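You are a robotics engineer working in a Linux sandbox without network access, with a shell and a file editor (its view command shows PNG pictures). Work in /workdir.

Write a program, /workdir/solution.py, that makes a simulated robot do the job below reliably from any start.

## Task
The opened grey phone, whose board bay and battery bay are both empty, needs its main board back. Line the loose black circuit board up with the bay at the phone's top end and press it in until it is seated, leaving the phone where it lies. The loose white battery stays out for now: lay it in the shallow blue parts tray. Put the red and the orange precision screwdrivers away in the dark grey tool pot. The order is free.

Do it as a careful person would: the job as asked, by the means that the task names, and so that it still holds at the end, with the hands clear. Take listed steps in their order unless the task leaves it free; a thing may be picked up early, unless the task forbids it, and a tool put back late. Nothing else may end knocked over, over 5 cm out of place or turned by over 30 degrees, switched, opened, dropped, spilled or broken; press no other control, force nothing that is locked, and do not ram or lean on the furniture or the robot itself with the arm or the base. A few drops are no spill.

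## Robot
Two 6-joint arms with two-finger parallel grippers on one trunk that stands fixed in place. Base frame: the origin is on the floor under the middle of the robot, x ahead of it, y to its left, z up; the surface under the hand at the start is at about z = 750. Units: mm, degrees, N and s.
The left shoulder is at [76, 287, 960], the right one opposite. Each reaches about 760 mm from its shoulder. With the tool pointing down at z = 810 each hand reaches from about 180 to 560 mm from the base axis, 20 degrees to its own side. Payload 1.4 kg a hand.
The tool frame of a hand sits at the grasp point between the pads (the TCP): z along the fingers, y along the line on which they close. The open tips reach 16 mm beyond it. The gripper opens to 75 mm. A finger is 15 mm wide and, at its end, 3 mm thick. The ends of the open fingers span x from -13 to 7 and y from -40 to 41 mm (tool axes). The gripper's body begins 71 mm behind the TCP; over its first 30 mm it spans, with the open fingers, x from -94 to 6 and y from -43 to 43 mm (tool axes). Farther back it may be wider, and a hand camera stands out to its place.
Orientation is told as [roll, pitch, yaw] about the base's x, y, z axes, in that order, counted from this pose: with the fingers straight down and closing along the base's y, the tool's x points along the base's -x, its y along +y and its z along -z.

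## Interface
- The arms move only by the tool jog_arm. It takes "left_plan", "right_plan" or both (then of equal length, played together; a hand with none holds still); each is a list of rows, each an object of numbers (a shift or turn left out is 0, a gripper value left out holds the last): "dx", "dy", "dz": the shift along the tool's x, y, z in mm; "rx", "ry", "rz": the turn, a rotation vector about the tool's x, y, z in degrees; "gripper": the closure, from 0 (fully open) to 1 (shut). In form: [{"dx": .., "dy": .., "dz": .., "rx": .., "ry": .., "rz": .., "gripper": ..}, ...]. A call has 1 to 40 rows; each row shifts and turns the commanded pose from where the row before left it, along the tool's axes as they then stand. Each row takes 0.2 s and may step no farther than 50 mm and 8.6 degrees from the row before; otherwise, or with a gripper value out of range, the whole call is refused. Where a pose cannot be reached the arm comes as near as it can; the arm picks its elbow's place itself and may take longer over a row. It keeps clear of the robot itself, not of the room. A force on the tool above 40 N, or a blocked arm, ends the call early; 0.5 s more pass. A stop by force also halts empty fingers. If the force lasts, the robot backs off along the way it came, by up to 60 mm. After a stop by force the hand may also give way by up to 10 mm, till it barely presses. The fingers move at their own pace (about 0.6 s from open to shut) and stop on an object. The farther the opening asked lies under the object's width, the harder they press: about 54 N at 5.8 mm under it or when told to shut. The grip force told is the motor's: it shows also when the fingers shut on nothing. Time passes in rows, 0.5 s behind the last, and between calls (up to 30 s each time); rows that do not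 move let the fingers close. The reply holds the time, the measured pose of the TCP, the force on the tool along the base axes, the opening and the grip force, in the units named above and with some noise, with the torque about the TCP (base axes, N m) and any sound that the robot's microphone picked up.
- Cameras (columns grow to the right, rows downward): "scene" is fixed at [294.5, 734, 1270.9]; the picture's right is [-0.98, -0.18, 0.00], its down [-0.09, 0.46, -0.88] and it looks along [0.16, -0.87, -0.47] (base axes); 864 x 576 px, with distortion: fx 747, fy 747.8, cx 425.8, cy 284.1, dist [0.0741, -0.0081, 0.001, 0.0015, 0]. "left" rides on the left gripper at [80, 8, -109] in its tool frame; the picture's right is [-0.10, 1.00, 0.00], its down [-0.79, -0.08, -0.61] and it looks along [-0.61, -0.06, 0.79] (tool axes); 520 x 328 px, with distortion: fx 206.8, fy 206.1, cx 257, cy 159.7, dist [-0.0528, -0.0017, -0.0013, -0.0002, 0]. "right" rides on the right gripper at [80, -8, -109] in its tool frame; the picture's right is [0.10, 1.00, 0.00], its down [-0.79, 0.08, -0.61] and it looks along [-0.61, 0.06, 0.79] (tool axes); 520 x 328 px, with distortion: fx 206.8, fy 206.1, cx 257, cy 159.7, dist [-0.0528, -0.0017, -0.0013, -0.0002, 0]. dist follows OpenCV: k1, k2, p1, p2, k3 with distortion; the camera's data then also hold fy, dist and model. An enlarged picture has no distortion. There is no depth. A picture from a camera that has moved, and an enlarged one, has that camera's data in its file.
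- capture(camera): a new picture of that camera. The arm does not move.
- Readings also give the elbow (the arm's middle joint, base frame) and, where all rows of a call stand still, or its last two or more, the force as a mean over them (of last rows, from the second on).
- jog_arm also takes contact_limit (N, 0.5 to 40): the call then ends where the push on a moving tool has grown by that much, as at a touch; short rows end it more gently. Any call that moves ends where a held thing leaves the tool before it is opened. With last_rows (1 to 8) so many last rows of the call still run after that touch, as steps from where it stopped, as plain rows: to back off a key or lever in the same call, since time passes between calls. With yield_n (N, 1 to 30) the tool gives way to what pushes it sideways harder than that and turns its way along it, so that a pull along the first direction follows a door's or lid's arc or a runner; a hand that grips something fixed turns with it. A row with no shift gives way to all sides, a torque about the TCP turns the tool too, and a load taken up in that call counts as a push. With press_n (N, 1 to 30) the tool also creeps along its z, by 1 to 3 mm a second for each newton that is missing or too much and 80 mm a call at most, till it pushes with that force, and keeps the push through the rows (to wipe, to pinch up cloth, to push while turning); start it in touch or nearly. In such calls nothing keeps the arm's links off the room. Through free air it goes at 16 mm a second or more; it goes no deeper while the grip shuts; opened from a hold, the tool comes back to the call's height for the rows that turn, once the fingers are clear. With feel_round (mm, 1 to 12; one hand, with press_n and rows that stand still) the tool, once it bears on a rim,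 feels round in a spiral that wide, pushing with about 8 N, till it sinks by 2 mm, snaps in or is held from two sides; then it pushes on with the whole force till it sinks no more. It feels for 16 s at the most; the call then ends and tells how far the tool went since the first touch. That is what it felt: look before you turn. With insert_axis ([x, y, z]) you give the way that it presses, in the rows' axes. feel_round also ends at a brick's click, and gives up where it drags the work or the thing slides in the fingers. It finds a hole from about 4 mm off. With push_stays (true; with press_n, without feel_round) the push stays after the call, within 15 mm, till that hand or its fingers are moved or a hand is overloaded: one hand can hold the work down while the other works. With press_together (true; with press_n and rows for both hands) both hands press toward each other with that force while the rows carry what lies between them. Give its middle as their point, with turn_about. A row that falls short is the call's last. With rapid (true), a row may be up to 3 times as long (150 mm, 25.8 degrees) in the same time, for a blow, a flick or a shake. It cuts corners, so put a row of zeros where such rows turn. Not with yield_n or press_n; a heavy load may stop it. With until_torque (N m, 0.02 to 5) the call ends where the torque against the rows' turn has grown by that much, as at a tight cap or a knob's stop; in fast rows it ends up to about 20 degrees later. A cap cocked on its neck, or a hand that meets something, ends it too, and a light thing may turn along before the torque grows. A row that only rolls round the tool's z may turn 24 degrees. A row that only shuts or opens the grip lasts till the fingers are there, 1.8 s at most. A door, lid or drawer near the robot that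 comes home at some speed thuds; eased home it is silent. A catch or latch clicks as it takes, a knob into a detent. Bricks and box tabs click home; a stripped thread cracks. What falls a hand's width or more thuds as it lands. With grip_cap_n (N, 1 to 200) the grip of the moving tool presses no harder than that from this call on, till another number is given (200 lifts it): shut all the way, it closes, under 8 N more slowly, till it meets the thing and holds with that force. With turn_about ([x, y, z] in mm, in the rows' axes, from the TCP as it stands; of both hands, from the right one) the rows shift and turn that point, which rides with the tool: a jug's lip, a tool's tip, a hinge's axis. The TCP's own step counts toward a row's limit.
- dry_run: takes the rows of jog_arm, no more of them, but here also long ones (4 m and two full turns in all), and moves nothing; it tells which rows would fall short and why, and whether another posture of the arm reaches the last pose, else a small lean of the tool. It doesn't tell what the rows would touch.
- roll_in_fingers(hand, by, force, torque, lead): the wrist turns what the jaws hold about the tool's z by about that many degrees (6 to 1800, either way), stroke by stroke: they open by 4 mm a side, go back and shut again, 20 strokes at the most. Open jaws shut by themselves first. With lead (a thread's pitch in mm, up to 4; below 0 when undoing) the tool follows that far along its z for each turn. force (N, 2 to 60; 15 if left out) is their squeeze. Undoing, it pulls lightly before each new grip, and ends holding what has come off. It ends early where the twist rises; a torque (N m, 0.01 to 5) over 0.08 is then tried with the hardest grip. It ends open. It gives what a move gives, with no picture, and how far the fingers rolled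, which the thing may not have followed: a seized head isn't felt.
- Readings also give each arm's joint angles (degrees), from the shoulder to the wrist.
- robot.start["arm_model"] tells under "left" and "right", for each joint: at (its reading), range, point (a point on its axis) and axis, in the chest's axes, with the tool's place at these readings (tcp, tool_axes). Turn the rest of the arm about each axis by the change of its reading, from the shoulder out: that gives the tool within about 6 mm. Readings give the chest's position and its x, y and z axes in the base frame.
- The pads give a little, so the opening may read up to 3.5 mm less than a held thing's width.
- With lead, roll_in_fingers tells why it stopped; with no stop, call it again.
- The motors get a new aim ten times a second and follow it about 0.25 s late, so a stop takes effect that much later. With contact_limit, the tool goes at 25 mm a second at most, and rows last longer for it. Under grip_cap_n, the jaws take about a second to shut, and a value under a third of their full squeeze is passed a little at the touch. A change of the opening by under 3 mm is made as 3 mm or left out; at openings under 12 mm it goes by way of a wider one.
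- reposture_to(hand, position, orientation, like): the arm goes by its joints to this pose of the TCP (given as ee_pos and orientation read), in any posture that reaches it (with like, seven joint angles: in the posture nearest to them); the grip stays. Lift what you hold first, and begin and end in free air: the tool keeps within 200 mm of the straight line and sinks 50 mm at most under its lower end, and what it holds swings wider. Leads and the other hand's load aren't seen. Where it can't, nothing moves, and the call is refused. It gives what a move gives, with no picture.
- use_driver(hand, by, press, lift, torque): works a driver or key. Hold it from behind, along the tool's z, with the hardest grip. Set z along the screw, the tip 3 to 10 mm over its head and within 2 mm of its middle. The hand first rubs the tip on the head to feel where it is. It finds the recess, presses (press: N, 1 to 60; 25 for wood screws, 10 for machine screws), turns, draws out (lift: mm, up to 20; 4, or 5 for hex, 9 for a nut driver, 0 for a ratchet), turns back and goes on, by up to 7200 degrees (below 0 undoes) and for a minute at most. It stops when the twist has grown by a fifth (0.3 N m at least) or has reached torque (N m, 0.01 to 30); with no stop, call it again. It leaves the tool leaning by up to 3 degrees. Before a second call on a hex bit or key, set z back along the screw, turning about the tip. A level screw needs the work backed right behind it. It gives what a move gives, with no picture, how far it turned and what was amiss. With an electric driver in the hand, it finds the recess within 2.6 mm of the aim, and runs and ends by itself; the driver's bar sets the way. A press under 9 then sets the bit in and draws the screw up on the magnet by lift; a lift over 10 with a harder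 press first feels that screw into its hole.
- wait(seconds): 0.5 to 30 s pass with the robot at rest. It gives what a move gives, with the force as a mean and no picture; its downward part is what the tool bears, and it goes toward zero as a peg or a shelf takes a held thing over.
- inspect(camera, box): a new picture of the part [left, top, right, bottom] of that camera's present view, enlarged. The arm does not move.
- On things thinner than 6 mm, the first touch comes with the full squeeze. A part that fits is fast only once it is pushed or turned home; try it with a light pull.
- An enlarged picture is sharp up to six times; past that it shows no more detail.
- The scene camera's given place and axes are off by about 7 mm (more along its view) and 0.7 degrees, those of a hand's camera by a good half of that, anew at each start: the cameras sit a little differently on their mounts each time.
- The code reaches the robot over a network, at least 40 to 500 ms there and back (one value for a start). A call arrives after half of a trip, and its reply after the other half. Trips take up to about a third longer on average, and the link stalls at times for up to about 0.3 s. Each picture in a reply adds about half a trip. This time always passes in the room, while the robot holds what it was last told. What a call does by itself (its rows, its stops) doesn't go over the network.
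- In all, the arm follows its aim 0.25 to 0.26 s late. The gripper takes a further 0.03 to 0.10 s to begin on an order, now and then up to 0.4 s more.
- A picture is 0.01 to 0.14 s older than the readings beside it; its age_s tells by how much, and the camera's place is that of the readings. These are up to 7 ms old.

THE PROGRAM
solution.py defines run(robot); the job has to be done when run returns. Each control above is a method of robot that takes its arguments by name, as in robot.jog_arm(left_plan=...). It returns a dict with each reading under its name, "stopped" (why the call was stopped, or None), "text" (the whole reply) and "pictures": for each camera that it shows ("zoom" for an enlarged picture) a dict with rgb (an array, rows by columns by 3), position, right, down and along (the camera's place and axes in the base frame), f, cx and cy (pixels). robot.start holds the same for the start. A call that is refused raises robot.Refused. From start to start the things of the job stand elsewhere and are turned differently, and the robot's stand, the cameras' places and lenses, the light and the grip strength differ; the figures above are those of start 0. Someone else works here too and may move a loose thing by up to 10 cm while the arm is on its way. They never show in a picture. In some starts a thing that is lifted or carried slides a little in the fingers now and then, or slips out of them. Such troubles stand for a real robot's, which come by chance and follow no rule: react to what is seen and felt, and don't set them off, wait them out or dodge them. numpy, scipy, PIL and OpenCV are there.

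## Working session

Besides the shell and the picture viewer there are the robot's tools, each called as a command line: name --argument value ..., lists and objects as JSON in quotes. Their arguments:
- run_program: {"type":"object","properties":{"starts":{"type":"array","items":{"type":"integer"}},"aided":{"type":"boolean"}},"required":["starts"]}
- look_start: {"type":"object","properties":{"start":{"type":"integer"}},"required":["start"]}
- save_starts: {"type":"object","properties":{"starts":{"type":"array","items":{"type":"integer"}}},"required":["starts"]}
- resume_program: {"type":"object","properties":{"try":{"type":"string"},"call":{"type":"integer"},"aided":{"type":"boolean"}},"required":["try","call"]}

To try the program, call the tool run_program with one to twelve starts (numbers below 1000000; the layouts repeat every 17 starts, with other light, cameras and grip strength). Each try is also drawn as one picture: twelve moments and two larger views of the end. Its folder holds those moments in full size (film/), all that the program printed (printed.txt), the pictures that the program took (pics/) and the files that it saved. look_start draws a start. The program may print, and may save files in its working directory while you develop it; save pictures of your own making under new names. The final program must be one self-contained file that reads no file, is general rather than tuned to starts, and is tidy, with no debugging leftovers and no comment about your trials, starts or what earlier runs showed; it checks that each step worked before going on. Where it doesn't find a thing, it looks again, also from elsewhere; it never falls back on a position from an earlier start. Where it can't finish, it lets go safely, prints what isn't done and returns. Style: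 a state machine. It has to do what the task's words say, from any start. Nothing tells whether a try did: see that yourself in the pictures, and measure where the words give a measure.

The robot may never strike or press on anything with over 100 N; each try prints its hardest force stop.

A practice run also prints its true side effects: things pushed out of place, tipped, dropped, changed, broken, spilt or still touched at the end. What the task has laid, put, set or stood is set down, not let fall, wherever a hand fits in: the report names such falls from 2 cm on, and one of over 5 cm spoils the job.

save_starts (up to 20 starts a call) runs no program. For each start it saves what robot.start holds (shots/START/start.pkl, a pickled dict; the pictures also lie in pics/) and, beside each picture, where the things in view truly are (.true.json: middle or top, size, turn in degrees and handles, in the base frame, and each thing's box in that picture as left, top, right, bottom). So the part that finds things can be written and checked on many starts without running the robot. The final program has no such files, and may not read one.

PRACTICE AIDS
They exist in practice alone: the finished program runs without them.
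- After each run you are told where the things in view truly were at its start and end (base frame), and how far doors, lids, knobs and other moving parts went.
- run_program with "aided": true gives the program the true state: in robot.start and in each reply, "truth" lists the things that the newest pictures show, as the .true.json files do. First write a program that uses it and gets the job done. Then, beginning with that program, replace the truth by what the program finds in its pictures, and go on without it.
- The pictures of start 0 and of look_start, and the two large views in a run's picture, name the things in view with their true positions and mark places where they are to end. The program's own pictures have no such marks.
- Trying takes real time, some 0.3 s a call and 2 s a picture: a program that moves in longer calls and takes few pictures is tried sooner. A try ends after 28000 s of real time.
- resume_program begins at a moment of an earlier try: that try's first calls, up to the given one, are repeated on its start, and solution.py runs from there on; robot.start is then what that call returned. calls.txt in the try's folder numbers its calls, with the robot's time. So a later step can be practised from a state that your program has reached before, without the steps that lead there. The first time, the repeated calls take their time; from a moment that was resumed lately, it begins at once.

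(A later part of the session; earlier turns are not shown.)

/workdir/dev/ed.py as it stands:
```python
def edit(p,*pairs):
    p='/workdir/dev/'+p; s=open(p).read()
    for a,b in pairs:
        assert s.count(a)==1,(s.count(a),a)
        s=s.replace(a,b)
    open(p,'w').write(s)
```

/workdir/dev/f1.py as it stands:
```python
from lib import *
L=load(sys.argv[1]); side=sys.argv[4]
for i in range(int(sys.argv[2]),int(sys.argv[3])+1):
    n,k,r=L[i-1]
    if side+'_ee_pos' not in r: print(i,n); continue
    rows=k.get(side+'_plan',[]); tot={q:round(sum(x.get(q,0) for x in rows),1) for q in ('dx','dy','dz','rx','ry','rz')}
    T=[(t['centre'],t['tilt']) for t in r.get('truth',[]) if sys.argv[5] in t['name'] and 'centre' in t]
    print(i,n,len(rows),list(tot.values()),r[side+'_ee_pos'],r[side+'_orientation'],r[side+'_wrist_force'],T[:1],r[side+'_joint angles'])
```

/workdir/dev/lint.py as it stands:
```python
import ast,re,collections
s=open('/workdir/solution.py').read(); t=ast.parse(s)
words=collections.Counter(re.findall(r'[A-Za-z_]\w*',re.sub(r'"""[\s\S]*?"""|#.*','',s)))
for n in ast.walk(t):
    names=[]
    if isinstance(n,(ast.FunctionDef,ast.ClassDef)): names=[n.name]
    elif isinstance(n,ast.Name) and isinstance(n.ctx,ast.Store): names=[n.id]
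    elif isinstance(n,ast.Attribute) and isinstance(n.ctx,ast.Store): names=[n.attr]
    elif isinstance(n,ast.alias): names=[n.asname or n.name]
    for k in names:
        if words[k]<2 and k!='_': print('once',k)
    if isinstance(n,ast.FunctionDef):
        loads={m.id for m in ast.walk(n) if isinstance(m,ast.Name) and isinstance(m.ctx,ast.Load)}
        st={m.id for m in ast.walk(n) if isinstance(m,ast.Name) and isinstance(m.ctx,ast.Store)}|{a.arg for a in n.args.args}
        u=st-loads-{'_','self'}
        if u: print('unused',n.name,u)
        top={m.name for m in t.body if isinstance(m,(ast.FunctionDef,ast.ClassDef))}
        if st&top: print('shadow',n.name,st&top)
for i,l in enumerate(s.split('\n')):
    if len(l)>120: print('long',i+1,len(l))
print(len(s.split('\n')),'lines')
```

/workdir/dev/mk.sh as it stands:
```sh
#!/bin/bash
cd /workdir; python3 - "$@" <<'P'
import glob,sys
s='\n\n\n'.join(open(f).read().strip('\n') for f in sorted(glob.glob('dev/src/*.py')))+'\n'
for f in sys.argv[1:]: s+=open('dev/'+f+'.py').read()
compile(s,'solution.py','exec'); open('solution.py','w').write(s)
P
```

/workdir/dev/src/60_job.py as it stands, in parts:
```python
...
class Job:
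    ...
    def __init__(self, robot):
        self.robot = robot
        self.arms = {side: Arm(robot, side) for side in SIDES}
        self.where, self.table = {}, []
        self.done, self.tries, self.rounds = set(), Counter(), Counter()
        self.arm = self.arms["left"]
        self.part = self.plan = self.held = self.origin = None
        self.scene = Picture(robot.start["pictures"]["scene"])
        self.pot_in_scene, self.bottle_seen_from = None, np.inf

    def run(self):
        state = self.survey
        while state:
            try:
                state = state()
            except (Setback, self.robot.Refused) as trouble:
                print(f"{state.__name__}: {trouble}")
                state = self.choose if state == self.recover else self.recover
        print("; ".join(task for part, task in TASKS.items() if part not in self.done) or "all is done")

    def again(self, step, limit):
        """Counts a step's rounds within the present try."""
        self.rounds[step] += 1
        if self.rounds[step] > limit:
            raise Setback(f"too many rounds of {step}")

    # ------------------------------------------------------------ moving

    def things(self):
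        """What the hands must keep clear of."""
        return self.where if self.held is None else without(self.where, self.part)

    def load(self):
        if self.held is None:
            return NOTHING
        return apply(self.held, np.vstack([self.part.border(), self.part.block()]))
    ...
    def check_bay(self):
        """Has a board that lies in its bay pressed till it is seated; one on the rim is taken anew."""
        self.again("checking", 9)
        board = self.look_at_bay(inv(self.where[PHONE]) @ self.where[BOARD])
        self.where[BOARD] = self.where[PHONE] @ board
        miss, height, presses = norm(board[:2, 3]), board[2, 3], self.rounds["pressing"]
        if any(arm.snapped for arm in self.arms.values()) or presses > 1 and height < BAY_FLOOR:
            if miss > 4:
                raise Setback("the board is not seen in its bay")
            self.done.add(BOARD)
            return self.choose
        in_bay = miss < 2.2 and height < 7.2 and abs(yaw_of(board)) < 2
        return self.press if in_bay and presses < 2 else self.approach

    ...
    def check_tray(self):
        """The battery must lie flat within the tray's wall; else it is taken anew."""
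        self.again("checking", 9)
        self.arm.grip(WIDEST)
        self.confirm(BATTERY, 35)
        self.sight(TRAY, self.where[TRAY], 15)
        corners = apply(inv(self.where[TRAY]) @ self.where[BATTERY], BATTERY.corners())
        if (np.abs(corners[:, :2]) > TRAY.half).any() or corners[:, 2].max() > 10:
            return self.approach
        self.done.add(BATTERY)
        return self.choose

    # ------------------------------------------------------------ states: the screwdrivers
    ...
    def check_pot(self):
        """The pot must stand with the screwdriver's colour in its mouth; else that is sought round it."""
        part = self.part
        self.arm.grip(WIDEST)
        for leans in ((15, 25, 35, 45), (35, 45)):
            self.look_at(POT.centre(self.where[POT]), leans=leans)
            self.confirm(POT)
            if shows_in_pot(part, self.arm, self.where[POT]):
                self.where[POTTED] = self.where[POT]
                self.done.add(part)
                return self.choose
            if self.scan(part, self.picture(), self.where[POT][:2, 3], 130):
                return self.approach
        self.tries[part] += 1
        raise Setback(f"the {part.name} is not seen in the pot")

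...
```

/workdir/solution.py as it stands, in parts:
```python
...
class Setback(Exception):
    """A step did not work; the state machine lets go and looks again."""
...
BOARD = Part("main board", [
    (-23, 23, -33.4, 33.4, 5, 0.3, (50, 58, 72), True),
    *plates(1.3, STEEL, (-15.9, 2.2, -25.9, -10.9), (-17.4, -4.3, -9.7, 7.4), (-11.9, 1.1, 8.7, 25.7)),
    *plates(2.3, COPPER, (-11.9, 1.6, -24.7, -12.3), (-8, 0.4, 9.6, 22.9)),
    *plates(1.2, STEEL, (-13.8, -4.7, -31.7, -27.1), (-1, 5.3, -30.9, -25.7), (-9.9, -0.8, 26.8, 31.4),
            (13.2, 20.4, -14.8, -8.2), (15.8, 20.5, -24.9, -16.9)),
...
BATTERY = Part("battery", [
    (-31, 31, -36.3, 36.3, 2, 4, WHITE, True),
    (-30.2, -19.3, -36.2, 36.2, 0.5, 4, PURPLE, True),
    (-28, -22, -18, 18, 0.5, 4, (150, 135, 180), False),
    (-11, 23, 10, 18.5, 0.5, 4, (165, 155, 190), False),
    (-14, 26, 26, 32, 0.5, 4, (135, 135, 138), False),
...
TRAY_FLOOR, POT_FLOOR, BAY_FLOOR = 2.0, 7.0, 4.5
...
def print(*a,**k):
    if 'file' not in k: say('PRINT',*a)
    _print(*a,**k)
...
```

View /workdir/runs/027_start107/film.png

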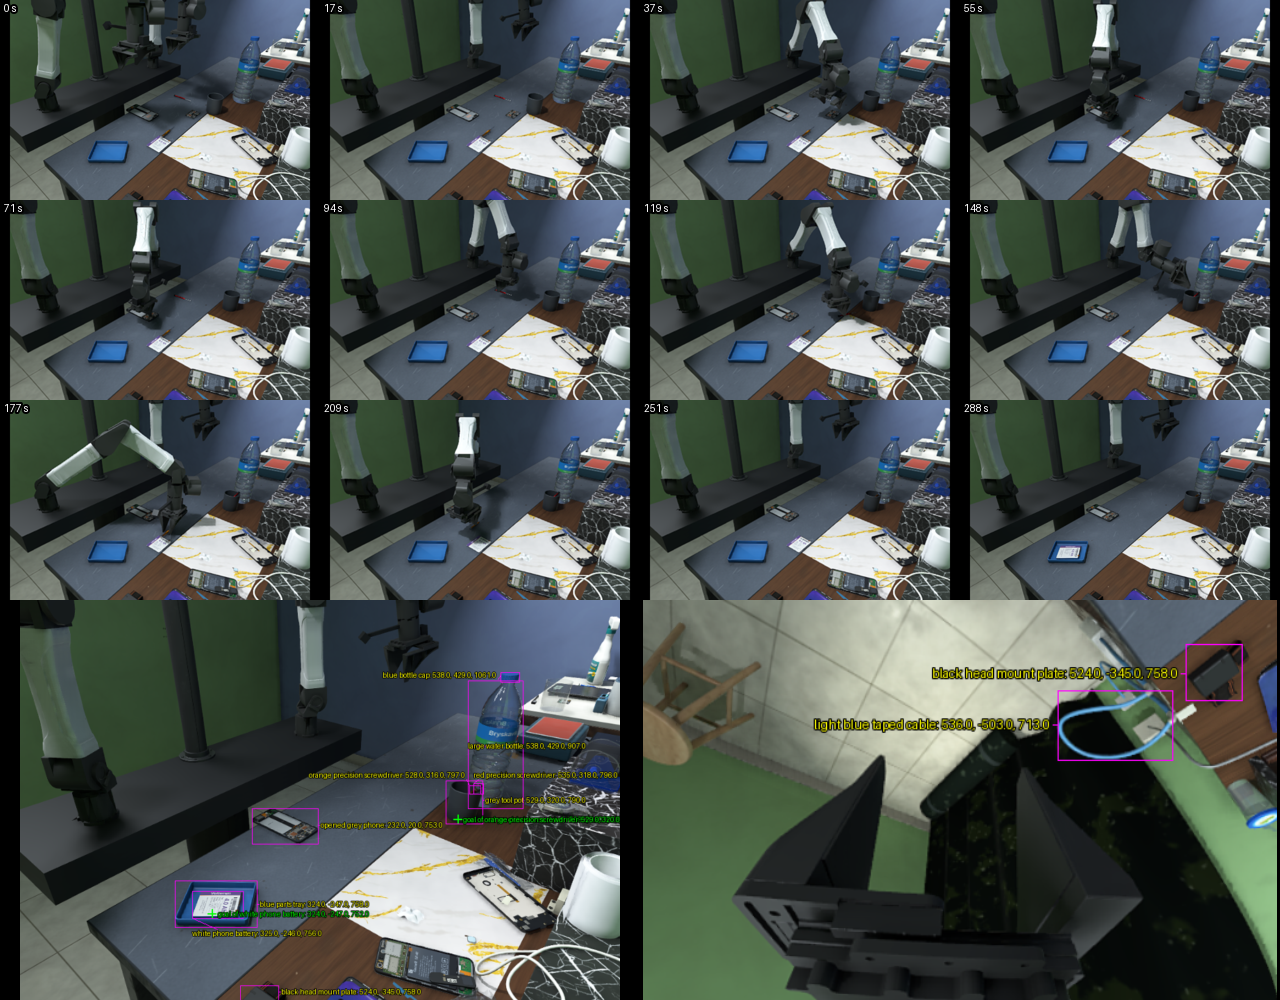

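```bash
cd /workdir/dev; cat > /tmp/e4.py <<'E'
import sys; sys.path.insert(0,'/workdir/dev')
from ed import edit
edit('src/60_job.py',
("""            except (Setback, self.robot.Refused) as trouble:
                print(f"{state.__name__}: {trouble}")""","""            except self.troubles as trouble:
                print(f"{state.__name__}: {trouble}")"""),
("""            except (Setback, self.robot.Refused) as trouble:
                print(f"the {arm.side} arm stays""","""            except self.troubles as trouble:
                print(f"the {arm.side} arm stays"""),
("""        self.robot = robot
        self.arms =""","""        self.robot, self.troubles = robot, (Setback, robot.Refused, np.linalg.LinAlgError, cv2.error)
        self.arms ="""),
("""    # ------------------------------------------------------------ moving
""","""    def complete(self, finding):
        print(f"the {self.part.name} {finding}")
        self.done.add(self.part)
        return self.choose

    # ------------------------------------------------------------ moving
"""),
("""        if any(arm.snapped for arm in self.arms.values()) or presses > 1 and height < BAY_FLOOR:
            if miss > 4:
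                raise Setback("the board is not seen in its bay")
            self.done.add(BOARD)
            return self.choose
""","""        snapped = any(arm.snapped for arm in self.arms.values())
        if snapped or presses > 1 and height < BAY_FLOOR:
            if miss > 4:
                raise Setback("the board is not seen in its bay")
            return self.complete("has snapped into its bay" if snapped else "is pressed down in its bay")
"""),
("""        self.done.add(BATTERY)
        return self.choose
""","""        return self.complete("lies flat in the tray")
"""),
("""                self.done.add(part)
                return self.choose
            if self.scan""","""                return self.complete("stands in the pot")
            if self.scan"""))
E
python3 /tmp/e4.py; cd ..; dev/mk.sh; python3 dev/lint.py; grep -n "DEV\|pickle\|truth\|open(" solution.py; tail -20 solution.py; cp solution.py dev/final_v1.py
```

```text
unused edges {'eye'}
unused features {'grain'}
1908 lines
        for arm in self.arms.values():
            try:
                self.park(arm)
            except self.troubles as trouble:
                print(f"the {arm.side} arm stays where it is: {trouble}")


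def shows_in_pot(driver, arm, pot):
    """Whether the screwdriver's colour is seen in or just over the pot's mouth."""
    mouth = apply(pot, np.vstack([POT.corners(-7, POT.top), POT.corners(0, POT.top + 25)]))
    picture = arm.picture(mouth)
    inside = picture.covered_by(mouth).hidden > picture.hidden
    colours = tones(cv2.GaussianBlur(picture.rgb, (0, 0), 1.5))[inside]
    hue = tones(driver.paint[tuple(driver.cell(np.array((45.0, 0.0))).astype(int))])[1:]
    along, across = colours[:, 1:] @ hue / norm(hue), colours[:, 1:] @ (hue[::-1] * (1, -1)) / norm(hue)
    return np.mean((along > 0.6 * norm(hue)) & (np.abs(across) < 0.3 * along)) > 0.003


def run(robot):
    Job(robot).run()
```

run_program --starts '[200,201,202,203,204,205,206,207,208,209,210,211]'

```text
start 200: the program ran to its end; ended at 385 s after 260 calls; force stops 0; side effects: none; picture: runs/028_start200/film.png
truly, at the start (base frame, mm): red precision screwdriver middle [399.0, 206.0, 754.0], turned -90.0 degrees; grey tool pot middle [596.0, 254.0, 790.0], turned -74.0 degrees; orange precision screwdriver middle [514.0, -71.0, 755.0], turned -8.0 degrees; white phone battery middle [530.0, -149.0, 752.0], turned 0.0 degrees; blue parts tray top [407.0, -206.0, 752.0], turned -44.0 degrees; opened grey phone middle [332.0, -30.0, 753.0], turned -90.0 degrees; loudspeaker module middle [268.0, -50.0, 754.0], turned -90.0 degrees; blue parts tray middle [407.0, -206.0, 758.0], turned -40.0 degrees; blue bottle cap middle [638.0, 379.0, 1061.0], turned -50.0 degrees; large water bottle middle [638.0, 379.0, 907.0], turned -50.0 degrees; black main board middle [519.0, 110.0, 752.0], turned -90.0 degrees
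truly, at the end (base frame, mm): red precision screwdriver middle [598.0, 257.0, 796.0], turned -151.0 degrees; grey tool pot middle [597.0, 254.0, 790.0], turned -73.0 degrees; orange precision screwdriver middle [599.0, 269.0, 799.0], turned -33.0 degrees; white phone battery middle [408.0, -208.0, 756.0], turned 49.0 degrees; blue parts tray top [407.0, -206.0, 752.0], turned -44.0 degrees; opened grey phone middle [332.0, -31.0, 753.0], turned -91.0 degrees; blue parts tray middle [407.0, -206.0, 758.0], turned -40.0 degrees
truly, parts that move: clear swing hood turns from 0 (shut) to 72 (open) degrees: -0 at the start, -0 to -0 on the way, -0 at the end; grey phone power key slides from 0 (shut) to 1 (open) mm: -0 at the start, -0 to -0 on the way, -0 at the end; watch bracelet end turns from 0 (shut) to 100 (open) degrees: -0 at the start, -0 to -0 on the way, -0 at the end
line_up: stopped in row 1 (left hand): the held thing left the tool; the commanded pose is now the measured one
the main board has snapped into its bay
the red screwdriver stands in the pot
the orange screwdriver stands in the pot
lay_in_tray: stopped in row 1 (right hand): the held thing left the tool; the commanded pose is now the measured one
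the battery lies flat in the tray
all is done

start 201: the program ran to its end; ended at 352 s after 217 calls; force stops 0; side effects: none; picture: runs/028_start201/film.png
truly, at the start (base frame, mm): red precision screwdriver middle [349.0, 206.0, 754.0], turned -90.0 degrees; grey tool pot middle [567.0, 181.0, 790.0], turned -178.0 degrees; orange precision screwdriver middle [464.0, -71.0, 755.0], turned -8.0 degrees; white phone battery middle [480.0, -149.0, 752.0], turned 0.0 degrees; blue parts tray top [332.0, -296.0, 752.0], turned -85.0 degrees; opened grey phone middle [282.0, -30.0, 753.0], turned -90.0 degrees; loudspeaker module middle [218.0, -50.0, 754.0], turned -90.0 degrees; blue parts tray middle [332.0, -296.0, 758.0], turned -81.0 degrees; black main board middle [469.0, 110.0, 752.0], turned -90.0 degrees; blue bottle cap middle [588.0, 379.0, 1061.0], turned -50.0 degrees; large water bottle middle [588.0, 379.0, 907.0], turned -50.0 degrees
truly, at the end (base frame, mm): red precision screwdriver middle [569.0, 188.0, 796.0], turned 173.0 degrees; grey tool pot middle [567.0, 181.0, 790.0], turned -177.0 degrees; orange precision screwdriver middle [560.0, 189.0, 796.0], turned 98.0 degrees; white phone battery middle [321.0, -299.0, 756.0], turned -169.0 degrees; blue parts tray top [325.0, -298.0, 752.0], turned -83.0 degrees; opened grey phone middle [282.0, -30.0, 753.0], turned -90.0 degrees; blue parts tray middle [325.0, -298.0, 758.0], turned -79.0 degrees; blue bottle cap middle [588.0, 379.0, 1061.0], turned -50.0 degrees; large water bottle middle [588.0, 379.0, 907.0], turned -50.0 degrees
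truly, parts that move: clear swing hood turns from 0 (shut) to 72 (open) degrees: -0 at the start, -0 to -0 on the way, -0 at the end; watch bracelet end turns from 0 (shut) to 100 (open) degrees: -0 at the start, -0 to -0 on the way, -0 at the end; black phone power key slides from 0 (shut) to 1 (open) mm: -0 at the start, -0 to -0 on the way, -0 at the end
the main board has snapped into its bay
the red screwdriver stands in the pot
the orange screwdriver stands in the pot
lay_in_tray: stopped in row 14 (right hand): the held thing left the tool; the commanded pose is now the measured one
the battery lies flat in the tray
all is done

start 202: the program ran to its end; ended at 289 s after 196 calls; force stops 0; side effects: none; picture: runs/028_start202/film.png
truly, at the start (base frame, mm): red precision screwdriver middle [299.0, 206.0, 754.0], turned -90.0 degrees; grey tool pot middle [518.0, 208.0, 790.0], turned 102.0 degrees; orange precision screwdriver middle [414.0, -71.0, 755.0], turned -8.0 degrees; white phone battery middle [430.0, -149.0, 752.0], turned 0.0 degrees; blue parts tray top [301.0, -267.0, 752.0], turned -77.0 degrees; opened grey phone middle [232.0, -30.0, 753.0], turned -90.0 degrees; loudspeaker module middle [168.0, -50.0, 754.0], turned -90.0 degrees; blue bottle cap middle [538.0, 379.0, 1061.0], turned -50.0 degrees; large water bottle middle [538.0, 379.0, 907.0], turned -50.0 degrees; blue parts tray middle [301.0, -267.0, 758.0], turned -74.0 degrees; black main board middle [419.0, 110.0, 752.0], turned -90.0 degrees; used tissue wad middle [596.0, -101.0, 753.0]
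truly, at the end (base frame, mm): grey tool pot middle [519.0, 208.0, 790.0], turned 102.0 degrees; orange precision screwdriver middle [511.0, 213.0, 799.0], turned 93.0 degrees; white phone battery middle [299.0, -270.0, 756.0], turned -164.0 degrees; blue parts tray top [301.0, -267.0, 752.0], turned -77.0 degrees; opened grey phone middle [232.0, -30.0, 753.0], turned -90.0 degrees; blue bottle cap middle [538.0, 379.0, 1061.0], turned -50.0 degrees; blue parts tray middle [301.0, -267.0, 758.0], turned -74.0 degrees; large water bottle middle [538.0, 379.0, 907.0], turned -50.0 degrees; black head mount plate middle [524.0, -395.0, 758.0], turned -86.0 degrees; short side strap middle [522.0, -359.0, 757.0]; light blue taped cable middle [536.0, -553.0, 713.0]; black head strap middle [568.0, -397.0, 759.0]
truly, parts that move: clear swing hood turns from 0 (shut) to 72 (open) degrees: -0 at the start, -0 to -0 on the way, -0 at the end; watch bracelet end turns from 0 (shut) to 100 (open) degrees: -0 at the start, -0 to -0 on the way, -0 at the end; black phone power key slides from 0 (shut) to 1 (open) mm: -0 at the start, -0 to -0 on the way, -0 at the end
the main board has snapped into its bay
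the red screwdriver stands in the pot
the orange screwdriver stands in the pot
the battery lies flat in the tray
all is done

start 203: the program ran to its end; ended at 341 s after 229 calls; force stops 0; side effects: none; picture: runs/028_start203/film.png
truly, at the start (base frame, mm): red precision screwdriver middle [349.0, 256.0, 754.0], turned -90.0 degrees; grey tool pot middle [530.0, 299.0, 790.0], turned -48.0 degrees; orange precision screwdriver middle [464.0, -21.0, 755.0], turned -8.0 degrees; white phone battery middle [480.0, -99.0, 752.0], turned 0.0 degrees; blue parts tray top [313.0, -138.0, 752.0], turned 41.0 degrees; opened grey phone middle [282.0, 20.0, 753.0], turned -90.0 degrees; loudspeaker module middle [218.0, 0.0, 754.0], turned -90.0 degrees; blue parts tray middle [313.0, -138.0, 758.0], turned 44.0 degrees; black main board middle [469.0, 160.0, 752.0], turned -90.0 degrees; blue bottle cap middle [588.0, 429.0, 1061.0], turned -50.0 degrees; large water bottle middle [588.0, 429.0, 907.0], turned -50.0 degrees
truly, at the end (base frame, mm): red precision screwdriver middle [533.0, 293.0, 796.0], turned 137.0 degrees; grey tool pot middle [531.0, 299.0, 790.0], turned -48.0 degrees; orange precision screwdriver middle [532.0, 302.0, 796.0], turned 131.0 degrees; white phone battery middle [310.0, -140.0, 756.0], turned -46.0 degrees; blue parts tray top [313.0, -138.0, 752.0], turned 41.0 degrees; opened grey phone middle [282.0, 20.0, 753.0], turned -90.0 degrees; blue bottle cap middle [588.0, 429.0, 1061.0], turned -50.0 degrees; large water bottle middle [588.0, 429.0, 907.0], turned -50.0 degrees
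truly, parts that move: clear swing hood turns from 0 (shut) to 72 (open) degrees: -0 at the start, -0 to -0 on the way, -0 at the end
the main board has snapped into its bay
the red screwdriver stands in the pot
the orange screwdriver stands in the pot
the battery lies flat in the tray
all is done

start 204: the program ran to its end; ended at 182 s after 132 calls; force stops 0; side effects: none; picture: runs/028_start204/film.png
truly, at the start (base frame, mm): red precision screwdriver middle [349.0, 206.0, 754.0], turned -90.0 degrees; grey tool pot middle [549.0, 218.0, 790.0], turned 36.0 degrees; orange precision screwdriver middle [464.0, -71.0, 755.0], turned -8.0 degrees; white phone battery middle [480.0, -149.0, 752.0], turned 0.0 degrees; blue parts tray top [320.0, -285.0, 752.0], turned -15.0 degrees; opened grey phone middle [282.0, -30.0, 753.0], turned -90.0 degrees; loudspeaker module middle [218.0, -50.0, 754.0], turned -90.0 degrees; blue parts tray middle [320.0, -285.0, 758.0], turned -11.0 degrees; blue bottle cap middle [588.0, 379.0, 1061.0], turned -50.0 degrees; large water bottle middle [588.0, 379.0, 907.0], turned -50.0 degrees; black main board middle [469.0, 110.0, 752.0], turned -90.0 degrees
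truly, at the end (base frame, mm): red precision screwdriver middle [549.0, 225.0, 796.0], turned 121.0 degrees; grey tool pot middle [550.0, 218.0, 790.0], turned 36.0 degrees; orange precision screwdriver middle [464.0, -71.0, 755.0], turned -8.0 degrees; white phone battery middle [480.0, -149.0, 752.0], turned 0.0 degrees; opened grey phone middle [282.0, -30.0, 753.0], turned -90.0 degrees; large water bottle middle [588.0, 379.0, 907.0], turned -50.0 degrees; blue bottle cap middle [588.0, 379.0, 1061.0], turned -50.0 degrees; steel wristwatch middle [782.0, 162.0, 899.0], turned -62.0 degrees; small black screwdriver middle [704.0, 143.0, 753.0], turned 58.0 degrees; blue pry stick middle [723.0, 115.0, 753.0], turned -120.0 degrees; clear tool bag middle [725.0, 119.0, 755.0]; clear swing hood middle [792.0, 328.0, 943.0], turned to -0.0 degrees (shut 0.0, open 72.0); blue swing-hood box middle [803.0, 328.0, 912.0], turned -90.0 degrees; black back shell middle [754.0, 49.0, 754.0], turned -119.0 degrees; masking tape scrap middle [757.0, 41.0, 753.0], its own corners [[762.0, 53.0, 753.0], [752.0, 53.0, 753.0], [751.0, 29.0, 753.0], [761.0, 29.0, 752.0]], 100% lying open; white lotion bottle middle [872.0, 260.0, 968.0], turned -63.0 degrees
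truly, parts that move: clear swing hood turns from 0 (shut) to 72 (open) degrees: -0 at the start, -0 to -0 on the way, -0 at the end; watch bracelet end turns from 0 (shut) to 100 (open) degrees: -0 at the start, -0 to -0 on the way, -0 at the end
the main board has snapped into its bay
the red screwdriver stands in the pot
approach: there is no clear way
recover: there is no clear way
approach: there is no clear way
recover: there is no clear way
approach: there is no clear way
recover: there is no clear way
approach: there is no clear way
recover: there is no clear way
approach: there is no clear way
recover: there is no clear way
approach: there is no clear way
recover: there is no clear way
approach: there is no clear way
recover: there is no clear way
the left arm stays where it is: there is no clear way
the orange screwdriver is not in the pot; the battery is not in the tray

start 205: the program ran to its end; ended at 285 s after 223 calls; force stops 0; side effects: none; picture: runs/028_start205/film.png
truly, at the start (base frame, mm): red precision screwdriver middle [349.0, 256.0, 754.0], turned -90.0 degrees; grey tool pot middle [625.0, 311.0, 790.0], turned -116.0 degrees; orange precision screwdriver middle [464.0, -20.0, 755.0], turned -8.0 degrees; white phone battery middle [480.0, -99.0, 752.0], turned 0.0 degrees; blue parts tray top [396.0, -222.0, 752.0], turned 72.0 degrees; opened grey phone middle [282.0, 20.0, 753.0], turned -90.0 degrees; loudspeaker module middle [218.0, 0.0, 754.0], turned -90.0 degrees; blue parts tray middle [396.0, -222.0, 758.0], turned 76.0 degrees; black main board middle [469.0, 160.0, 752.0], turned -90.0 degrees; blue bottle cap middle [588.0, 429.0, 1061.0], turned -50.0 degrees; large water bottle middle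 [588.0, 429.0, 907.0], turned -50.0 degrees
truly, at the end (base frame, mm): red precision screwdriver middle [625.0, 314.0, 796.0], turned -22.0 degrees; grey tool pot middle [626.0, 312.0, 790.0], turned -116.0 degrees; orange precision screwdriver middle [623.0, 323.0, 798.0], turned 51.0 degrees; white phone battery middle [399.0, -221.0, 756.0], turned -14.0 degrees; blue parts tray top [396.0, -222.0, 752.0], turned 72.0 degrees; opened grey phone middle [282.0, 20.0, 753.0], turned -90.0 degrees; blue bottle cap middle [588.0, 429.0, 1061.0], turned -50.0 degrees; large water bottle middle [588.0, 429.0, 907.0], turned -50.0 degrees; blue parts tray middle [396.0, -222.0, 758.0], turned 76.0 degrees
truly, parts that move: clear swing hood turns from 0 (shut) to 72 (open) degrees: -0 at the start, -0 to -0 on the way, -0 at the end; watch bracelet end turns from 0 (shut) to 100 (open) degrees: -0 at the start, -0 to -0 on the way, -0 at the end
the main board has snapped into its bay
the red screwdriver stands in the pot
the orange screwdriver stands in the pot
the battery lies flat in the tray
all is done

start 206: the program ran to its end; ended at 411 s after 293 calls; force stops 0; side effects: none; picture: runs/028_start206/film.png
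truly, at the start (base frame, mm): red precision screwdriver middle [399.0, 256.0, 754.0], turned -90.0 degrees; grey tool pot middle [604.0, 237.0, 790.0], turned 45.0 degrees; orange precision screwdriver middle [514.0, -21.0, 755.0], turned -8.0 degrees; white phone battery middle [530.0, -99.0, 752.0], turned 0.0 degrees; blue parts tray top [423.0, -151.0, 752.0], turned 99.0 degrees; opened grey phone middle [332.0, 20.0, 753.0], turned -90.0 degrees; loudspeaker module middle [268.0, 0.0, 754.0], turned -90.0 degrees; blue parts tray middle [423.0, -151.0, 758.0], turned 103.0 degrees; black main board middle [519.0, 160.0, 752.0], turned -90.0 degrees; blue bottle cap middle [638.0, 429.0, 1061.0], turned -50.0 degrees
truly, at the end (base frame, mm): grey tool pot middle [608.0, 235.0, 790.0], turned 45.0 degrees; orange precision screwdriver middle [607.0, 241.0, 799.0], turned 32.0 degrees; white phone battery middle [423.0, -151.0, 756.0], turned -167.0 degrees; blue parts tray top [423.0, -151.0, 752.0], turned 99.0 degrees; opened grey phone middle [332.0, 20.0, 753.0], turned -90.0 degrees; blue bottle cap middle [638.0, 429.0, 1061.0], turned -50.0 degrees; large water bottle middle [638.0, 429.0, 907.0], turned -50.0 degrees
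truly, parts that move: black phone power key slides from 0 (shut) to 1 (open) mm: -0 at the start, -0 to -0 on the way, -0 at the end; watch bracelet end turns from 0 (shut) to 100 (open) degrees: -0 at the start, -0 to -0 on the way, -0 at the end; clear swing hood turns from 0 (shut) to 72 (open) degrees: -0 at the start, -0 to -0 on the way, -0 at the end; blue phone power key slides from 0 (shut) to 1 (open) mm: -0 at the start, -0 to -0 on the way, -0 at the end
line_up: stopped in row 7 (left hand): the held thing left the tool; the commanded pose is now the measured one
line_up: stopped in row 5 (left hand): the held thing left the tool; the commanded pose is now the measured one
the main board has snapped into its bay
the red screwdriver stands in the pot
the orange screwdriver stands in the pot
the battery lies flat in the tray
all is done

start 207: the program ran to its end; ended at 298 s after 214 calls; force stops 0; side effects: none; picture: runs/028_start207/film.png
truly, at the start (base frame, mm): red precision screwdriver middle [299.0, 306.0, 754.0], turned -90.0 degrees; grey tool pot middle [485.0, 334.0, 790.0], turned 55.0 degrees; orange precision screwdriver middle [414.0, 29.0, 755.0], turned -8.0 degrees; white phone battery middle [430.0, -49.0, 752.0], turned 0.0 degrees; blue parts tray top [399.0, -137.0, 752.0], turned -4.0 degrees; opened grey phone middle [232.0, 70.0, 753.0], turned -90.0 degrees; blue bottle cap middle [538.0, 479.0, 1061.0], turned -50.0 degrees; black main board middle [419.0, 210.0, 752.0], turned -90.0 degrees; loudspeaker module middle [168.0, 50.0, 754.0], turned -90.0 degrees; blue parts tray middle [399.0, -137.0, 758.0], turned 0.0 degrees; large water bottle middle [538.0, 479.0, 907.0], turned -50.0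 degrees; short side strap middle [522.0, -259.0, 757.0]; used tissue wad middle [596.0, -1.0, 753.0]; black head mount plate middle [524.0, -295.0, 758.0], turned -86.0 degrees; steel wristwatch middle [732.0, 262.0, 899.0], turned -62.0 degrees; green main board middle [616.0, -100.0, 755.0], turned 112.0 degrees
truly, at the end (base frame, mm): red precision screwdriver middle [490.0, 334.0, 796.0], turned -92.0 degrees; grey tool pot middle [488.0, 334.0, 790.0], turned 54.0 degrees; orange precision screwdriver middle [485.0, 338.0, 798.0], turned 58.0 degrees; white phone battery middle [401.0, -141.0, 756.0], turned -90.0 degrees; blue parts tray top [399.0, -138.0, 752.0], turned -4.0 degrees; opened grey phone middle [232.0, 70.0, 753.0], turned -90.0 degrees; blue bottle cap middle [538.0, 479.0, 1061.0], turned -50.0 degrees; large water bottle middle [538.0, 479.0, 907.0], turned -50.0 degrees; light blue taped cable middle [536.0, -453.0, 713.0]
truly, parts that move: clear swing hood turns from 0 (shut) to 72 (open) degrees: -0 at the start, -0 to -0 on the way, -0 at the end; grey phone power key slides from 0 (shut) to 1 (open) mm: -0 at the start, -0 to -0 on the way, -0 at the end
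the main board has snapped into its bay
the red screwdriver stands in the pot
the orange screwdriver stands in the pot
the battery lies flat in the tray
all is done

start 208: the program ran to its end; ended at 462 s after 375 calls; force stops 0; side effects: none; picture: runs/028_start208/film.png
truly, at the start (base frame, mm): red precision screwdriver middle [499.0, 256.0, 754.0], turned -90.0 degrees; grey tool pot middle [734.0, 286.0, 790.0], turned 53.0 degrees; orange precision screwdriver middle [614.0, -20.0, 755.0], turned -8.0 degrees; white phone battery middle [630.0, -99.0, 752.0], turned 0.0 degrees; blue parts tray top [533.0, -227.0, 752.0], turned -140.0 degrees; opened grey phone middle [432.0, 20.0, 753.0], turned -90.0 degrees; loudspeaker module middle [368.0, 0.0, 754.0], turned -90.0 degrees; blue parts tray middle [533.0, -227.0, 758.0], turned -137.0 degrees
truly, at the end (base frame, mm): red precision screwdriver middle [736.0, 287.0, 796.0], turned -20.0 degrees; grey tool pot middle [735.0, 286.0, 790.0], turned 53.0 degrees; orange precision screwdriver middle [741.0, 294.0, 798.0], turned 86.0 degrees; white phone battery middle [535.0, -228.0, 756.0], turned -47.0 degrees; blue parts tray top [533.0, -227.0, 752.0], turned -140.0 degrees; opened grey phone middle [431.0, 21.0, 753.0], turned -90.0 degrees
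truly, parts that move: grey phone power key slides from 0 (shut) to 1 (open) mm: -0 at the start, -0 to -0 on the way, -0 at the end; clear swing hood turns from 0 (shut) to 72 (open) degrees: -0 at the start, -0 to -0 on the way, -0 at the end; watch bracelet end turns from 0 (shut) to 100 (open) degrees: -0 at the start, -0 to -0 on the way, -0 at the end
the main board has snapped into its bay
the red screwdriver stands in the pot
the orange screwdriver stands in the pot
fetch: the battery can't be reached
the battery lies flat in the tray
all is done

start 209: the program ran to its end; ended at 745 s after 459 calls; force stops 0; side effects: none; picture: runs/028_start209/film.png
truly, at the start (base frame, mm): red precision screwdriver middle [299.0, 256.0, 754.0], turned -90.0 degrees; grey tool pot middle [480.0, 243.0, 790.0], turned -172.0 degrees; orange precision screwdriver middle [414.0, -21.0, 755.0], turned -8.0 degrees; white phone battery middle [430.0, -99.0, 752.0], turned 0.0 degrees; blue parts tray top [324.0, -246.0, 752.0], turned -146.0 degrees; opened grey phone middle [232.0, 20.0, 753.0], turned -90.0 degrees; black main board middle [419.0, 160.0, 752.0], turned -90.0 degrees; loudspeaker module middle [168.0, 0.0, 754.0], turned -90.0 degrees; blue parts tray middle [324.0, -246.0, 758.0], turned -142.0 degrees; blue bottle cap middle [538.0, 429.0, 1061.0], turned -50.0 degrees; large water bottle middle [538.0, 429.0, 907.0], turned -50.0 degrees; short side strap middle [522.0, -309.0, 757.0]; used tissue wad middle [596.0, -51.0, 753.0]; steel wristwatch middle [732.0, 212.0, 899.0], turned -62.0 degrees; black head mount plate middle [524.0, -345.0, 758.0], turned -86.0 degrees
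truly, at the end (base frame, mm): red precision screwdriver middle [500.0, 240.0, 796.0], turned 109.0 degrees; grey tool pot middle [497.0, 243.0, 790.0], turned -173.0 degrees; orange precision screwdriver middle [495.0, 246.0, 798.0], turned 26.0 degrees; white phone battery middle [389.0, -183.0, 761.0], turned -42.0 degrees; blue parts tray top [323.0, -247.0, 752.0], turned -145.0 degrees; opened grey phone middle [232.0, 20.0, 753.0], turned -90.0 degrees; blue bottle cap middle [538.0, 429.0, 1061.0], turned -50.0 degrees; large water bottle middle [538.0, 429.0, 907.0], turned -50.0 degrees; blue parts tray middle [323.0, -247.0, 758.0], turned -142.0 degrees; black head mount plate middle [524.0, -345.0, 758.0], turned -86.0 degrees; light blue taped cable middle [536.0, -503.0, 713.0]; short side strap middle [522.0, -309.0, 757.0]
truly, parts that move: clear swing hood turns from 0 (shut) to 72 (open) degrees: -0 at the start, -0 to -0 on the way, -0 at the end; watch bracelet end turns from 0 (shut) to 100 (open) degrees: -0 at the start, -0 to -0 on the way, -0 at the end; grey phone power key slides from 0 (shut) to 1 (open) mm: -0 at the start, -0 to -0 on the way, -0 at the end
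the main board has snapped into its bay
the red screwdriver stands in the pot
the orange screwdriver stands in the pot
lay_in_tray: stopped in row 6 (right hand): the held thing left the tool; the commanded pose is now the measured one
recover: the battery is not where it was
approach: the battery is not where it was
approach: the battery is not where it was
approach: the battery is not where it was
approach: the battery is not where it was
approach: the battery is not where it was
fetch: the battery can't be reached
recover: the battery is not where it was
the battery is not in the tray

start 210: the program ran to its end; ended at 324 s after 243 calls; force stops 0; side effects: none; picture: runs/028_start210/film.png
truly, at the start (base frame, mm): red precision screwdriver middle [399.0, 206.0, 754.0], turned -90.0 degrees; grey tool pot middle [588.0, 258.0, 790.0], turned 66.0 degrees; orange precision screwdriver middle [514.0, -71.0, 755.0], turned -8.0 degrees; white phone battery middle [530.0, -149.0, 752.0], turned 0.0 degrees; blue parts tray top [329.0, -238.0, 752.0], turned -178.0 degrees; opened grey phone middle [332.0, -30.0, 753.0], turned -90.0 degrees; loudspeaker module middle [268.0, -50.0, 754.0], turned -90.0 degrees; blue parts tray middle [329.0, -238.0, 758.0], turned -175.0 degrees; black main board middle [519.0, 110.0, 752.0], turned -90.0 degrees; blue bottle cap middle [638.0, 379.0, 1061.0], turned -50.0 degrees; large water bottle middle [638.0, 379.0, 907.0], turned -50.0 degrees
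truly, at the end (base frame, mm): red precision screwdriver middle [599.0, 259.0, 796.0], turned -125.0 degrees; grey tool pot middle [594.0, 260.0, 790.0], turned 66.0 degrees; orange precision screwdriver middle [592.0, 258.0, 798.0], turned 41.0 degrees; white phone battery middle [329.0, -241.0, 756.0], turned -85.0 degrees; blue parts tray top [329.0, -237.0, 752.0], turned -178.0 degrees; opened grey phone middle [332.0, -30.0, 753.0], turned -90.0 degrees; blue parts tray middle [329.0, -237.0, 758.0], turned -175.0 degrees; blue bottle cap middle [638.0, 379.0, 1061.0], turned -50.0 degrees
truly, parts that move: clear swing hood turns from 0 (shut) to 72 (open) degrees: -0 at the start, -0 to -0 on the way, -0 at the end; watch bracelet end turns from 0 (shut) to 100 (open) degrees: -0 at the start, -0 to -0 on the way, -0 at the end; grey phone power key slides from 0 (shut) to 1 (open) mm: -0 at the start, -0 to -0 on the way, -0 at the end
the main board has snapped into its bay
the red screwdriver stands in the pot
the orange screwdriver stands in the pot
the battery lies flat in the tray
all is done

start 211: the program ran to its end; ended at 290 s after 201 calls; force stops 0; side effects: none; picture: runs/028_start211/film.png
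truly, at the start (base frame, mm): red precision screwdriver middle [299.0, 306.0, 754.0], turned -90.0 degrees; grey tool pot middle [486.0, 320.0, 790.0], turned 8.0 degrees; orange precision screwdriver middle [414.0, 30.0, 755.0], turned -8.0 degrees; white phone battery middle [430.0, -49.0, 752.0], turned 0.0 degrees; blue parts tray top [258.0, -124.0, 752.0], turned 156.0 degrees; opened grey phone middle [232.0, 70.0, 753.0], turned -90.0 degrees; black head mount plate middle [524.0, -294.0, 758.0], turned -86.0 degrees; short side strap middle [522.0, -259.0, 757.0]; black head strap middle [568.0, -296.0, 759.0]; blue parts tray middle [258.0, -124.0, 758.0], turned 159.0 degrees; light blue taped cable middle [536.0, -453.0, 713.0]; black main board middle [419.0, 210.0, 752.0], turned -90.0 degrees; purple back cover middle [665.0, -214.0, 758.0], turned 89.0 degrees; dark blue phone middle [664.0, -205.0, 754.0], turned 90.0 degrees; green main board middle [616.0, -100.0, 755.0], turned 112.0 degrees; blue bottle cap middle [538.0, 479.0, 1061.0], turned -50.0 degrees
truly, at the end (base frame, mm): red precision screwdriver middle [491.0, 320.0, 796.0], turned -81.0 degrees; grey tool pot middle [488.0, 319.0, 790.0], turned 8.0 degrees; orange precision screwdriver middle [485.0, 326.0, 798.0], turned 27.0 degrees; white phone battery middle [260.0, -128.0, 756.0], turned -111.0 degrees; blue parts tray top [257.0, -126.0, 752.0], turned 155.0 degrees; blue bottle cap middle [538.0, 479.0, 1061.0], turned -50.0 degrees; large water bottle middle [538.0, 479.0, 907.0], turned -50.0 degrees; light blue taped cable middle [536.0, -453.0, 713.0]
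truly, parts that move: clear swing hood turns from 0 (shut) to 72 (open) degrees: -0 at the start, -0 to -0 on the way, -0 at the end
the main board has snapped into its bay
the red screwdriver stands in the pot
the orange screwdriver stands in the pot
the battery lies flat in the tray
all is done
```

```bash
cd /workdir; dev/mk.sh wrap; ls runs/028_start204/pics | tail -12; tail -12 runs/028_start204/calls.txt
```

```text
132_zoom.json
132_zoom.png
134_zoom.json
134_zoom.png
138_zoom.json
138_zoom.png
146_zoom.json
146_zoom.png
147_zoom.json
147_zoom.png
148_zoom.json
148_zoom.png
121 170.0 s jog_arm
122 170.2 s inspect
123 170.4 s inspect
124 171.3 s inspect
125 172.6 s jog_arm
126 173.6 s reposture_to
127 174.9 s jog_arm
128 176.3 s jog_arm
129 177.8 s jog_arm
130 179.1 s jog_arm
131 180.5 s jog_arm
132 181.8 s jog_arm
```

run_program --starts '[204,209]' --aided true

```text
start 204: the program ran to its end; ended at 185 s after 135 calls; force stops 0; side effects: none; picture: runs/029_start204/film.png
truly, at the start (base frame, mm): red precision screwdriver middle [349.0, 206.0, 754.0], turned -90.0 degrees; grey tool pot middle [549.0, 218.0, 790.0], turned 36.0 degrees; orange precision screwdriver middle [464.0, -71.0, 755.0], turned -8.0 degrees; white phone battery middle [480.0, -149.0, 752.0], turned 0.0 degrees; blue parts tray top [320.0, -285.0, 752.0], turned -15.0 degrees; opened grey phone middle [282.0, -30.0, 753.0], turned -90.0 degrees; loudspeaker module middle [218.0, -50.0, 754.0], turned -90.0 degrees; blue parts tray middle [320.0, -285.0, 758.0], turned -11.0 degrees; blue bottle cap middle [588.0, 379.0, 1061.0], turned -50.0 degrees; large water bottle middle [588.0, 379.0, 907.0], turned -50.0 degrees; black main board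 middle [469.0, 110.0, 752.0], turned -90.0 degrees
truly, at the end (base frame, mm): red precision screwdriver middle [551.0, 221.0, 796.0], turned -97.0 degrees; grey tool pot middle [549.0, 218.0, 790.0], turned 36.0 degrees; orange precision screwdriver middle [464.0, -71.0, 755.0], turned -8.0 degrees; white phone battery middle [480.0, -149.0, 752.0], turned 0.0 degrees; opened grey phone middle [280.0, -30.0, 753.0], turned -89.0 degrees; large water bottle middle [588.0, 379.0, 907.0], turned -50.0 degrees; blue bottle cap middle [588.0, 379.0, 1061.0], turned -50.0 degrees; steel wristwatch middle [782.0, 162.0, 899.0], turned -62.0 degrees; small black screwdriver middle [704.0, 143.0, 753.0], turned 58.0 degrees; blue pry stick middle [723.0, 115.0, 753.0], turned -120.0 degrees; clear tool bag middle [725.0, 119.0, 755.0]; clear swing hood middle [792.0, 328.0, 943.0], turned to -0.0 degrees (shut 0.0, open 72.0); blue swing-hood box middle [803.0, 328.0, 912.0], turned -90.0 degrees; black back shell middle [754.0, 49.0, 754.0], turned -119.0 degrees; masking tape scrap middle [757.0, 41.0, 753.0], its own corners [[762.0, 53.0, 753.0], [752.0, 53.0, 753.0], [751.0, 29.0, 753.0], [761.0, 29.0, 752.0]], 100% lying open; white lotion bottle middle [872.0, 260.0, 968.0], turned -63.0 degrees
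truly, parts that move: clear swing hood turns from 0 (shut) to 72 (open) degrees: -0 at the start, -0 to -0 on the way, -0 at the end; watch bracelet end turns from 0 (shut) to 100 (open) degrees: -0 at the start, -0 to -0 on the way, -0 at the end
the main board has snapped into its bay
the red screwdriver stands in the pot
approach: there is no clear way
recover: there is no clear way
approach: there is no clear way
recover: there is no clear way
approach: there is no clear way
recover: there is no clear way
approach: there is no clear way
recover: there is no clear way
approach: there is no clear way
recover: there is no clear way
approach: there is no clear way
recover: there is no clear way
approach: there is no clear way
recover: there is no clear way
the left arm stays where it is: there is no clear way
the orange screwdriver is not in the pot; the battery is not in the tray

start 209: the program ran to its end; ended at 697 s after 443 calls; force stops 0; side effects: none; picture: runs/029_start209/film.png
truly, at the start (base frame, mm): red precision screwdriver middle [299.0, 256.0, 754.0], turned -90.0 degrees; grey tool pot middle [480.0, 243.0, 790.0], turned -172.0 degrees; orange precision screwdriver middle [414.0, -21.0, 755.0], turned -8.0 degrees; white phone battery middle [430.0, -99.0, 752.0], turned 0.0 degrees; blue parts tray top [324.0, -246.0, 752.0], turned -146.0 degrees; opened grey phone middle [232.0, 20.0, 753.0], turned -90.0 degrees; black main board middle [419.0, 160.0, 752.0], turned -90.0 degrees; loudspeaker module middle [168.0, 0.0, 754.0], turned -90.0 degrees; blue parts tray middle [324.0, -246.0, 758.0], turned -142.0 degrees; blue bottle cap middle [538.0, 429.0, 1061.0], turned -50.0 degrees; large water bottle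 middle [538.0, 429.0, 907.0], turned -50.0 degrees; short side strap middle [522.0, -309.0, 757.0]; used tissue wad middle [596.0, -51.0, 753.0]; steel wristwatch middle [732.0, 212.0, 899.0], turned -62.0 degrees; black head mount plate middle [524.0, -345.0, 758.0], turned -86.0 degrees
truly, at the end (base frame, mm): red precision screwdriver middle [502.0, 243.0, 796.0], turned 151.0 degrees; grey tool pot middle [499.0, 241.0, 790.0], turned -170.0 degrees; orange precision screwdriver middle [495.0, 242.0, 799.0], turned 23.0 degrees; white phone battery middle [389.0, -182.0, 761.0], turned -42.0 degrees; blue parts tray top [324.0, -246.0, 752.0], turned -145.0 degrees; opened grey phone middle [232.0, 21.0, 753.0], turned -89.0 degrees; blue bottle cap middle [538.0, 429.0, 1061.0], turned -50.0 degrees; large water bottle middle [538.0, 429.0, 907.0], turned -50.0 degrees; blue parts tray middle [324.0, -246.0, 758.0], turned -142.0 degrees; black head mount plate middle [524.0, -345.0, 758.0], turned -86.0 degrees; light blue taped cable middle [536.0, -503.0, 713.0]; short side strap middle [522.0, -309.0, 757.0]
truly, parts that move: clear swing hood turns from 0 (shut) to 72 (open) degrees: -0 at the start, -0 to -0 on the way, -0 at the end; watch bracelet end turns from 0 (shut) to 100 (open) degrees: -0 at the start, -0 to -0 on the way, -0 at the end; grey phone power key slides from 0 (shut) to 1 (open) mm: -0 at the start, -0 to -0 on the way, -0 at the end; black phone power key slides from 0 (shut) to 1 (open) mm: -0 at the start, -0 to -0 on the way, -0 at the end
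the main board has snapped into its bay
the red screwdriver stands in the pot
the orange screwdriver stands in the pot
lay_in_tray: stopped in row 7 (right hand): the held thing left the tool; the commanded pose is now the measured one
recover: the battery is not where it was
locate: the battery is not to be seen
approach: the battery is not where it was
approach: the battery is not where it was
locate: the battery is not to be seen
the battery is not in the tray
```

```bash
cd /workdir; grep -n "bottle" runs/029_start204/dev.txt | cut -c1-150; sed -n '/STAND_IN_POT/,$p' runs/029_start204/dev.txt | cut -c1-170 | head -24; cd dev; python3 f1.py 029_start204 124 131 left "red prec" | cut -c1-200
```

```text
2:  1   bottle [602.4 423.6 750.0 | 0.0 0.0 0.0] err [14.4 44.6] true [588, 379, 1061] y-50 t0
20: 14   bottle None 
26: 21   bottle [646.7 445.8 750.0 | 0.0 0.0 0.0] err [58.7 66.8] true [588, 379, 1061] y-50 t0
28: 25   bottle [594.1 369.7 750.0 | 0.0 0.0 0.0] err [ 6.1 -9.3] true [588, 379, 1061] y-50 t0
110 STAND_IN_POT red screwdriver
112   scenepot True m 0.43 sup 0.72 sh 1.00 err [ 3.  16.3] true [549, 218, 790] y36 t0
113   sight l tool pot OK m 0.56 sup 0.82 sh 1.00 X0 [550.7 212.3 750.0 | 0.0 0.0 -1.1]err [ 1.7 -5.7] true [549, 218, 790] y36 t0
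114   hand True m 0.56 sup 0.82 sh 1.00 X0 w 5.5 [0.5 0.4 -0.0 | 0.0 -0.0 -0.1] err [ 4.4 -5.2] true [488, 140, 892] y32 t64
116   scenepot True m 0.53 sup 0.88 sh 1.00 err [ 3.  16.3] true [549, 218, 790] y36 t0
119   handle_shows False
119   release [554.7 208.3 837.4 | 0.5 -65.4 1.2] 5.5
122 CHECK_POT red screwdriver
126   scenepot True m 0.39 sup 0.79 sh 1.00 err [ 3.  16.3] true [549, 218, 790] y36 t0
127   sight l tool pot OK m 0.41 sup 0.85 sh 1.00 X1 [551.5 213.5 750.0 | 0.0 0.0 0.5]err [ 2.5 -4.5] true [549, 218, 790] y36 t0
128   shows True
128 PRINT the red screwdriver stands in the pot
128 LOCATE orange screwdriver
128 APPROACH orange screwdriver
128   plan ('right', Grasp(cost=0.6400000000000001, along=23.0, yaw=180, lean=0, roll=-8, width=7, opening=24.0, across=0.0, up=0.0), 'None')
128 PRINT approach: there is no clear way
128 RECOVER orange screwdriver
130 PRINT recover: there is no clear way
130 LOCATE orange screwdriver
130 APPROACH orange screwdriver
130   plan ('right', Grasp(cost=0.6400000000000001, along=23.0, yaw=180, lean=0, roll=-8, width=7, opening=24.0, across=0.0, up=0.0), 'None')
130 PRINT approach: there is no clear way
130 RECOVER orange screwdriver
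131 PRINT recover: there is no clear way
124 reposture_to 0 [0, 0, 0, 0, 0, 0] [493.1, 212.4, 927.1] [3.8, -65.6, -0.7] [0.7, -0.2, 0.8] [([551.0, 221.0, 796.0], 36)] [17.9, 6.4, 0.0, 135.1, -25.5, 109.4, 7.4]
125 jog_arm 19 [-6.7, -3.9, 53.3, 10.8, 50.6, 12.2] [543.2, 211.2, 919.2] [1.7, -14.8, -11.6] [-5.8, 0.5, -0.8] [([551.0, 221.0, 796.0], 36)] [11.0, 50.0, 0.0, 46.1, 69.0, 91.6, -0.5]
126 inspect
127 inspect
128 inspect
129 jog_arm 2 [0, 0, 0, 0, 0, 0] [543.2, 211.3, 919.1] [1.7, -14.8, -11.5] [-6.6, 1.6, -1.8] [([551.0, 221.0, 796.0], 36)] [11.0, 50.1, 0.0, 46.1, 69.0, 91.6, -0.5]
130 reposture_to 0 [0, 0, 0, 0, 0, 0] [543.4, 210.9, 920.0] [1.7, -14.8, -11.6] [-5.7, 0.9, -1.1] [([551.0, 221.0, 796.0], 36)] [11.0, 50.1, 0.0, 45.9, 69.2, 91.6, -0.5]
131 jog_arm 0 [0, 0, 0, 0, 0, 0] [543.5, 210.9, 920.1] [1.7, -14.9, -11.6] [-4.6, 2.2, -0.9] [([551.0, 221.0, 796.0], 36)] [11.0, 50.1, 0.0, 45.9, 69.2, 91.6, -0.5]
```

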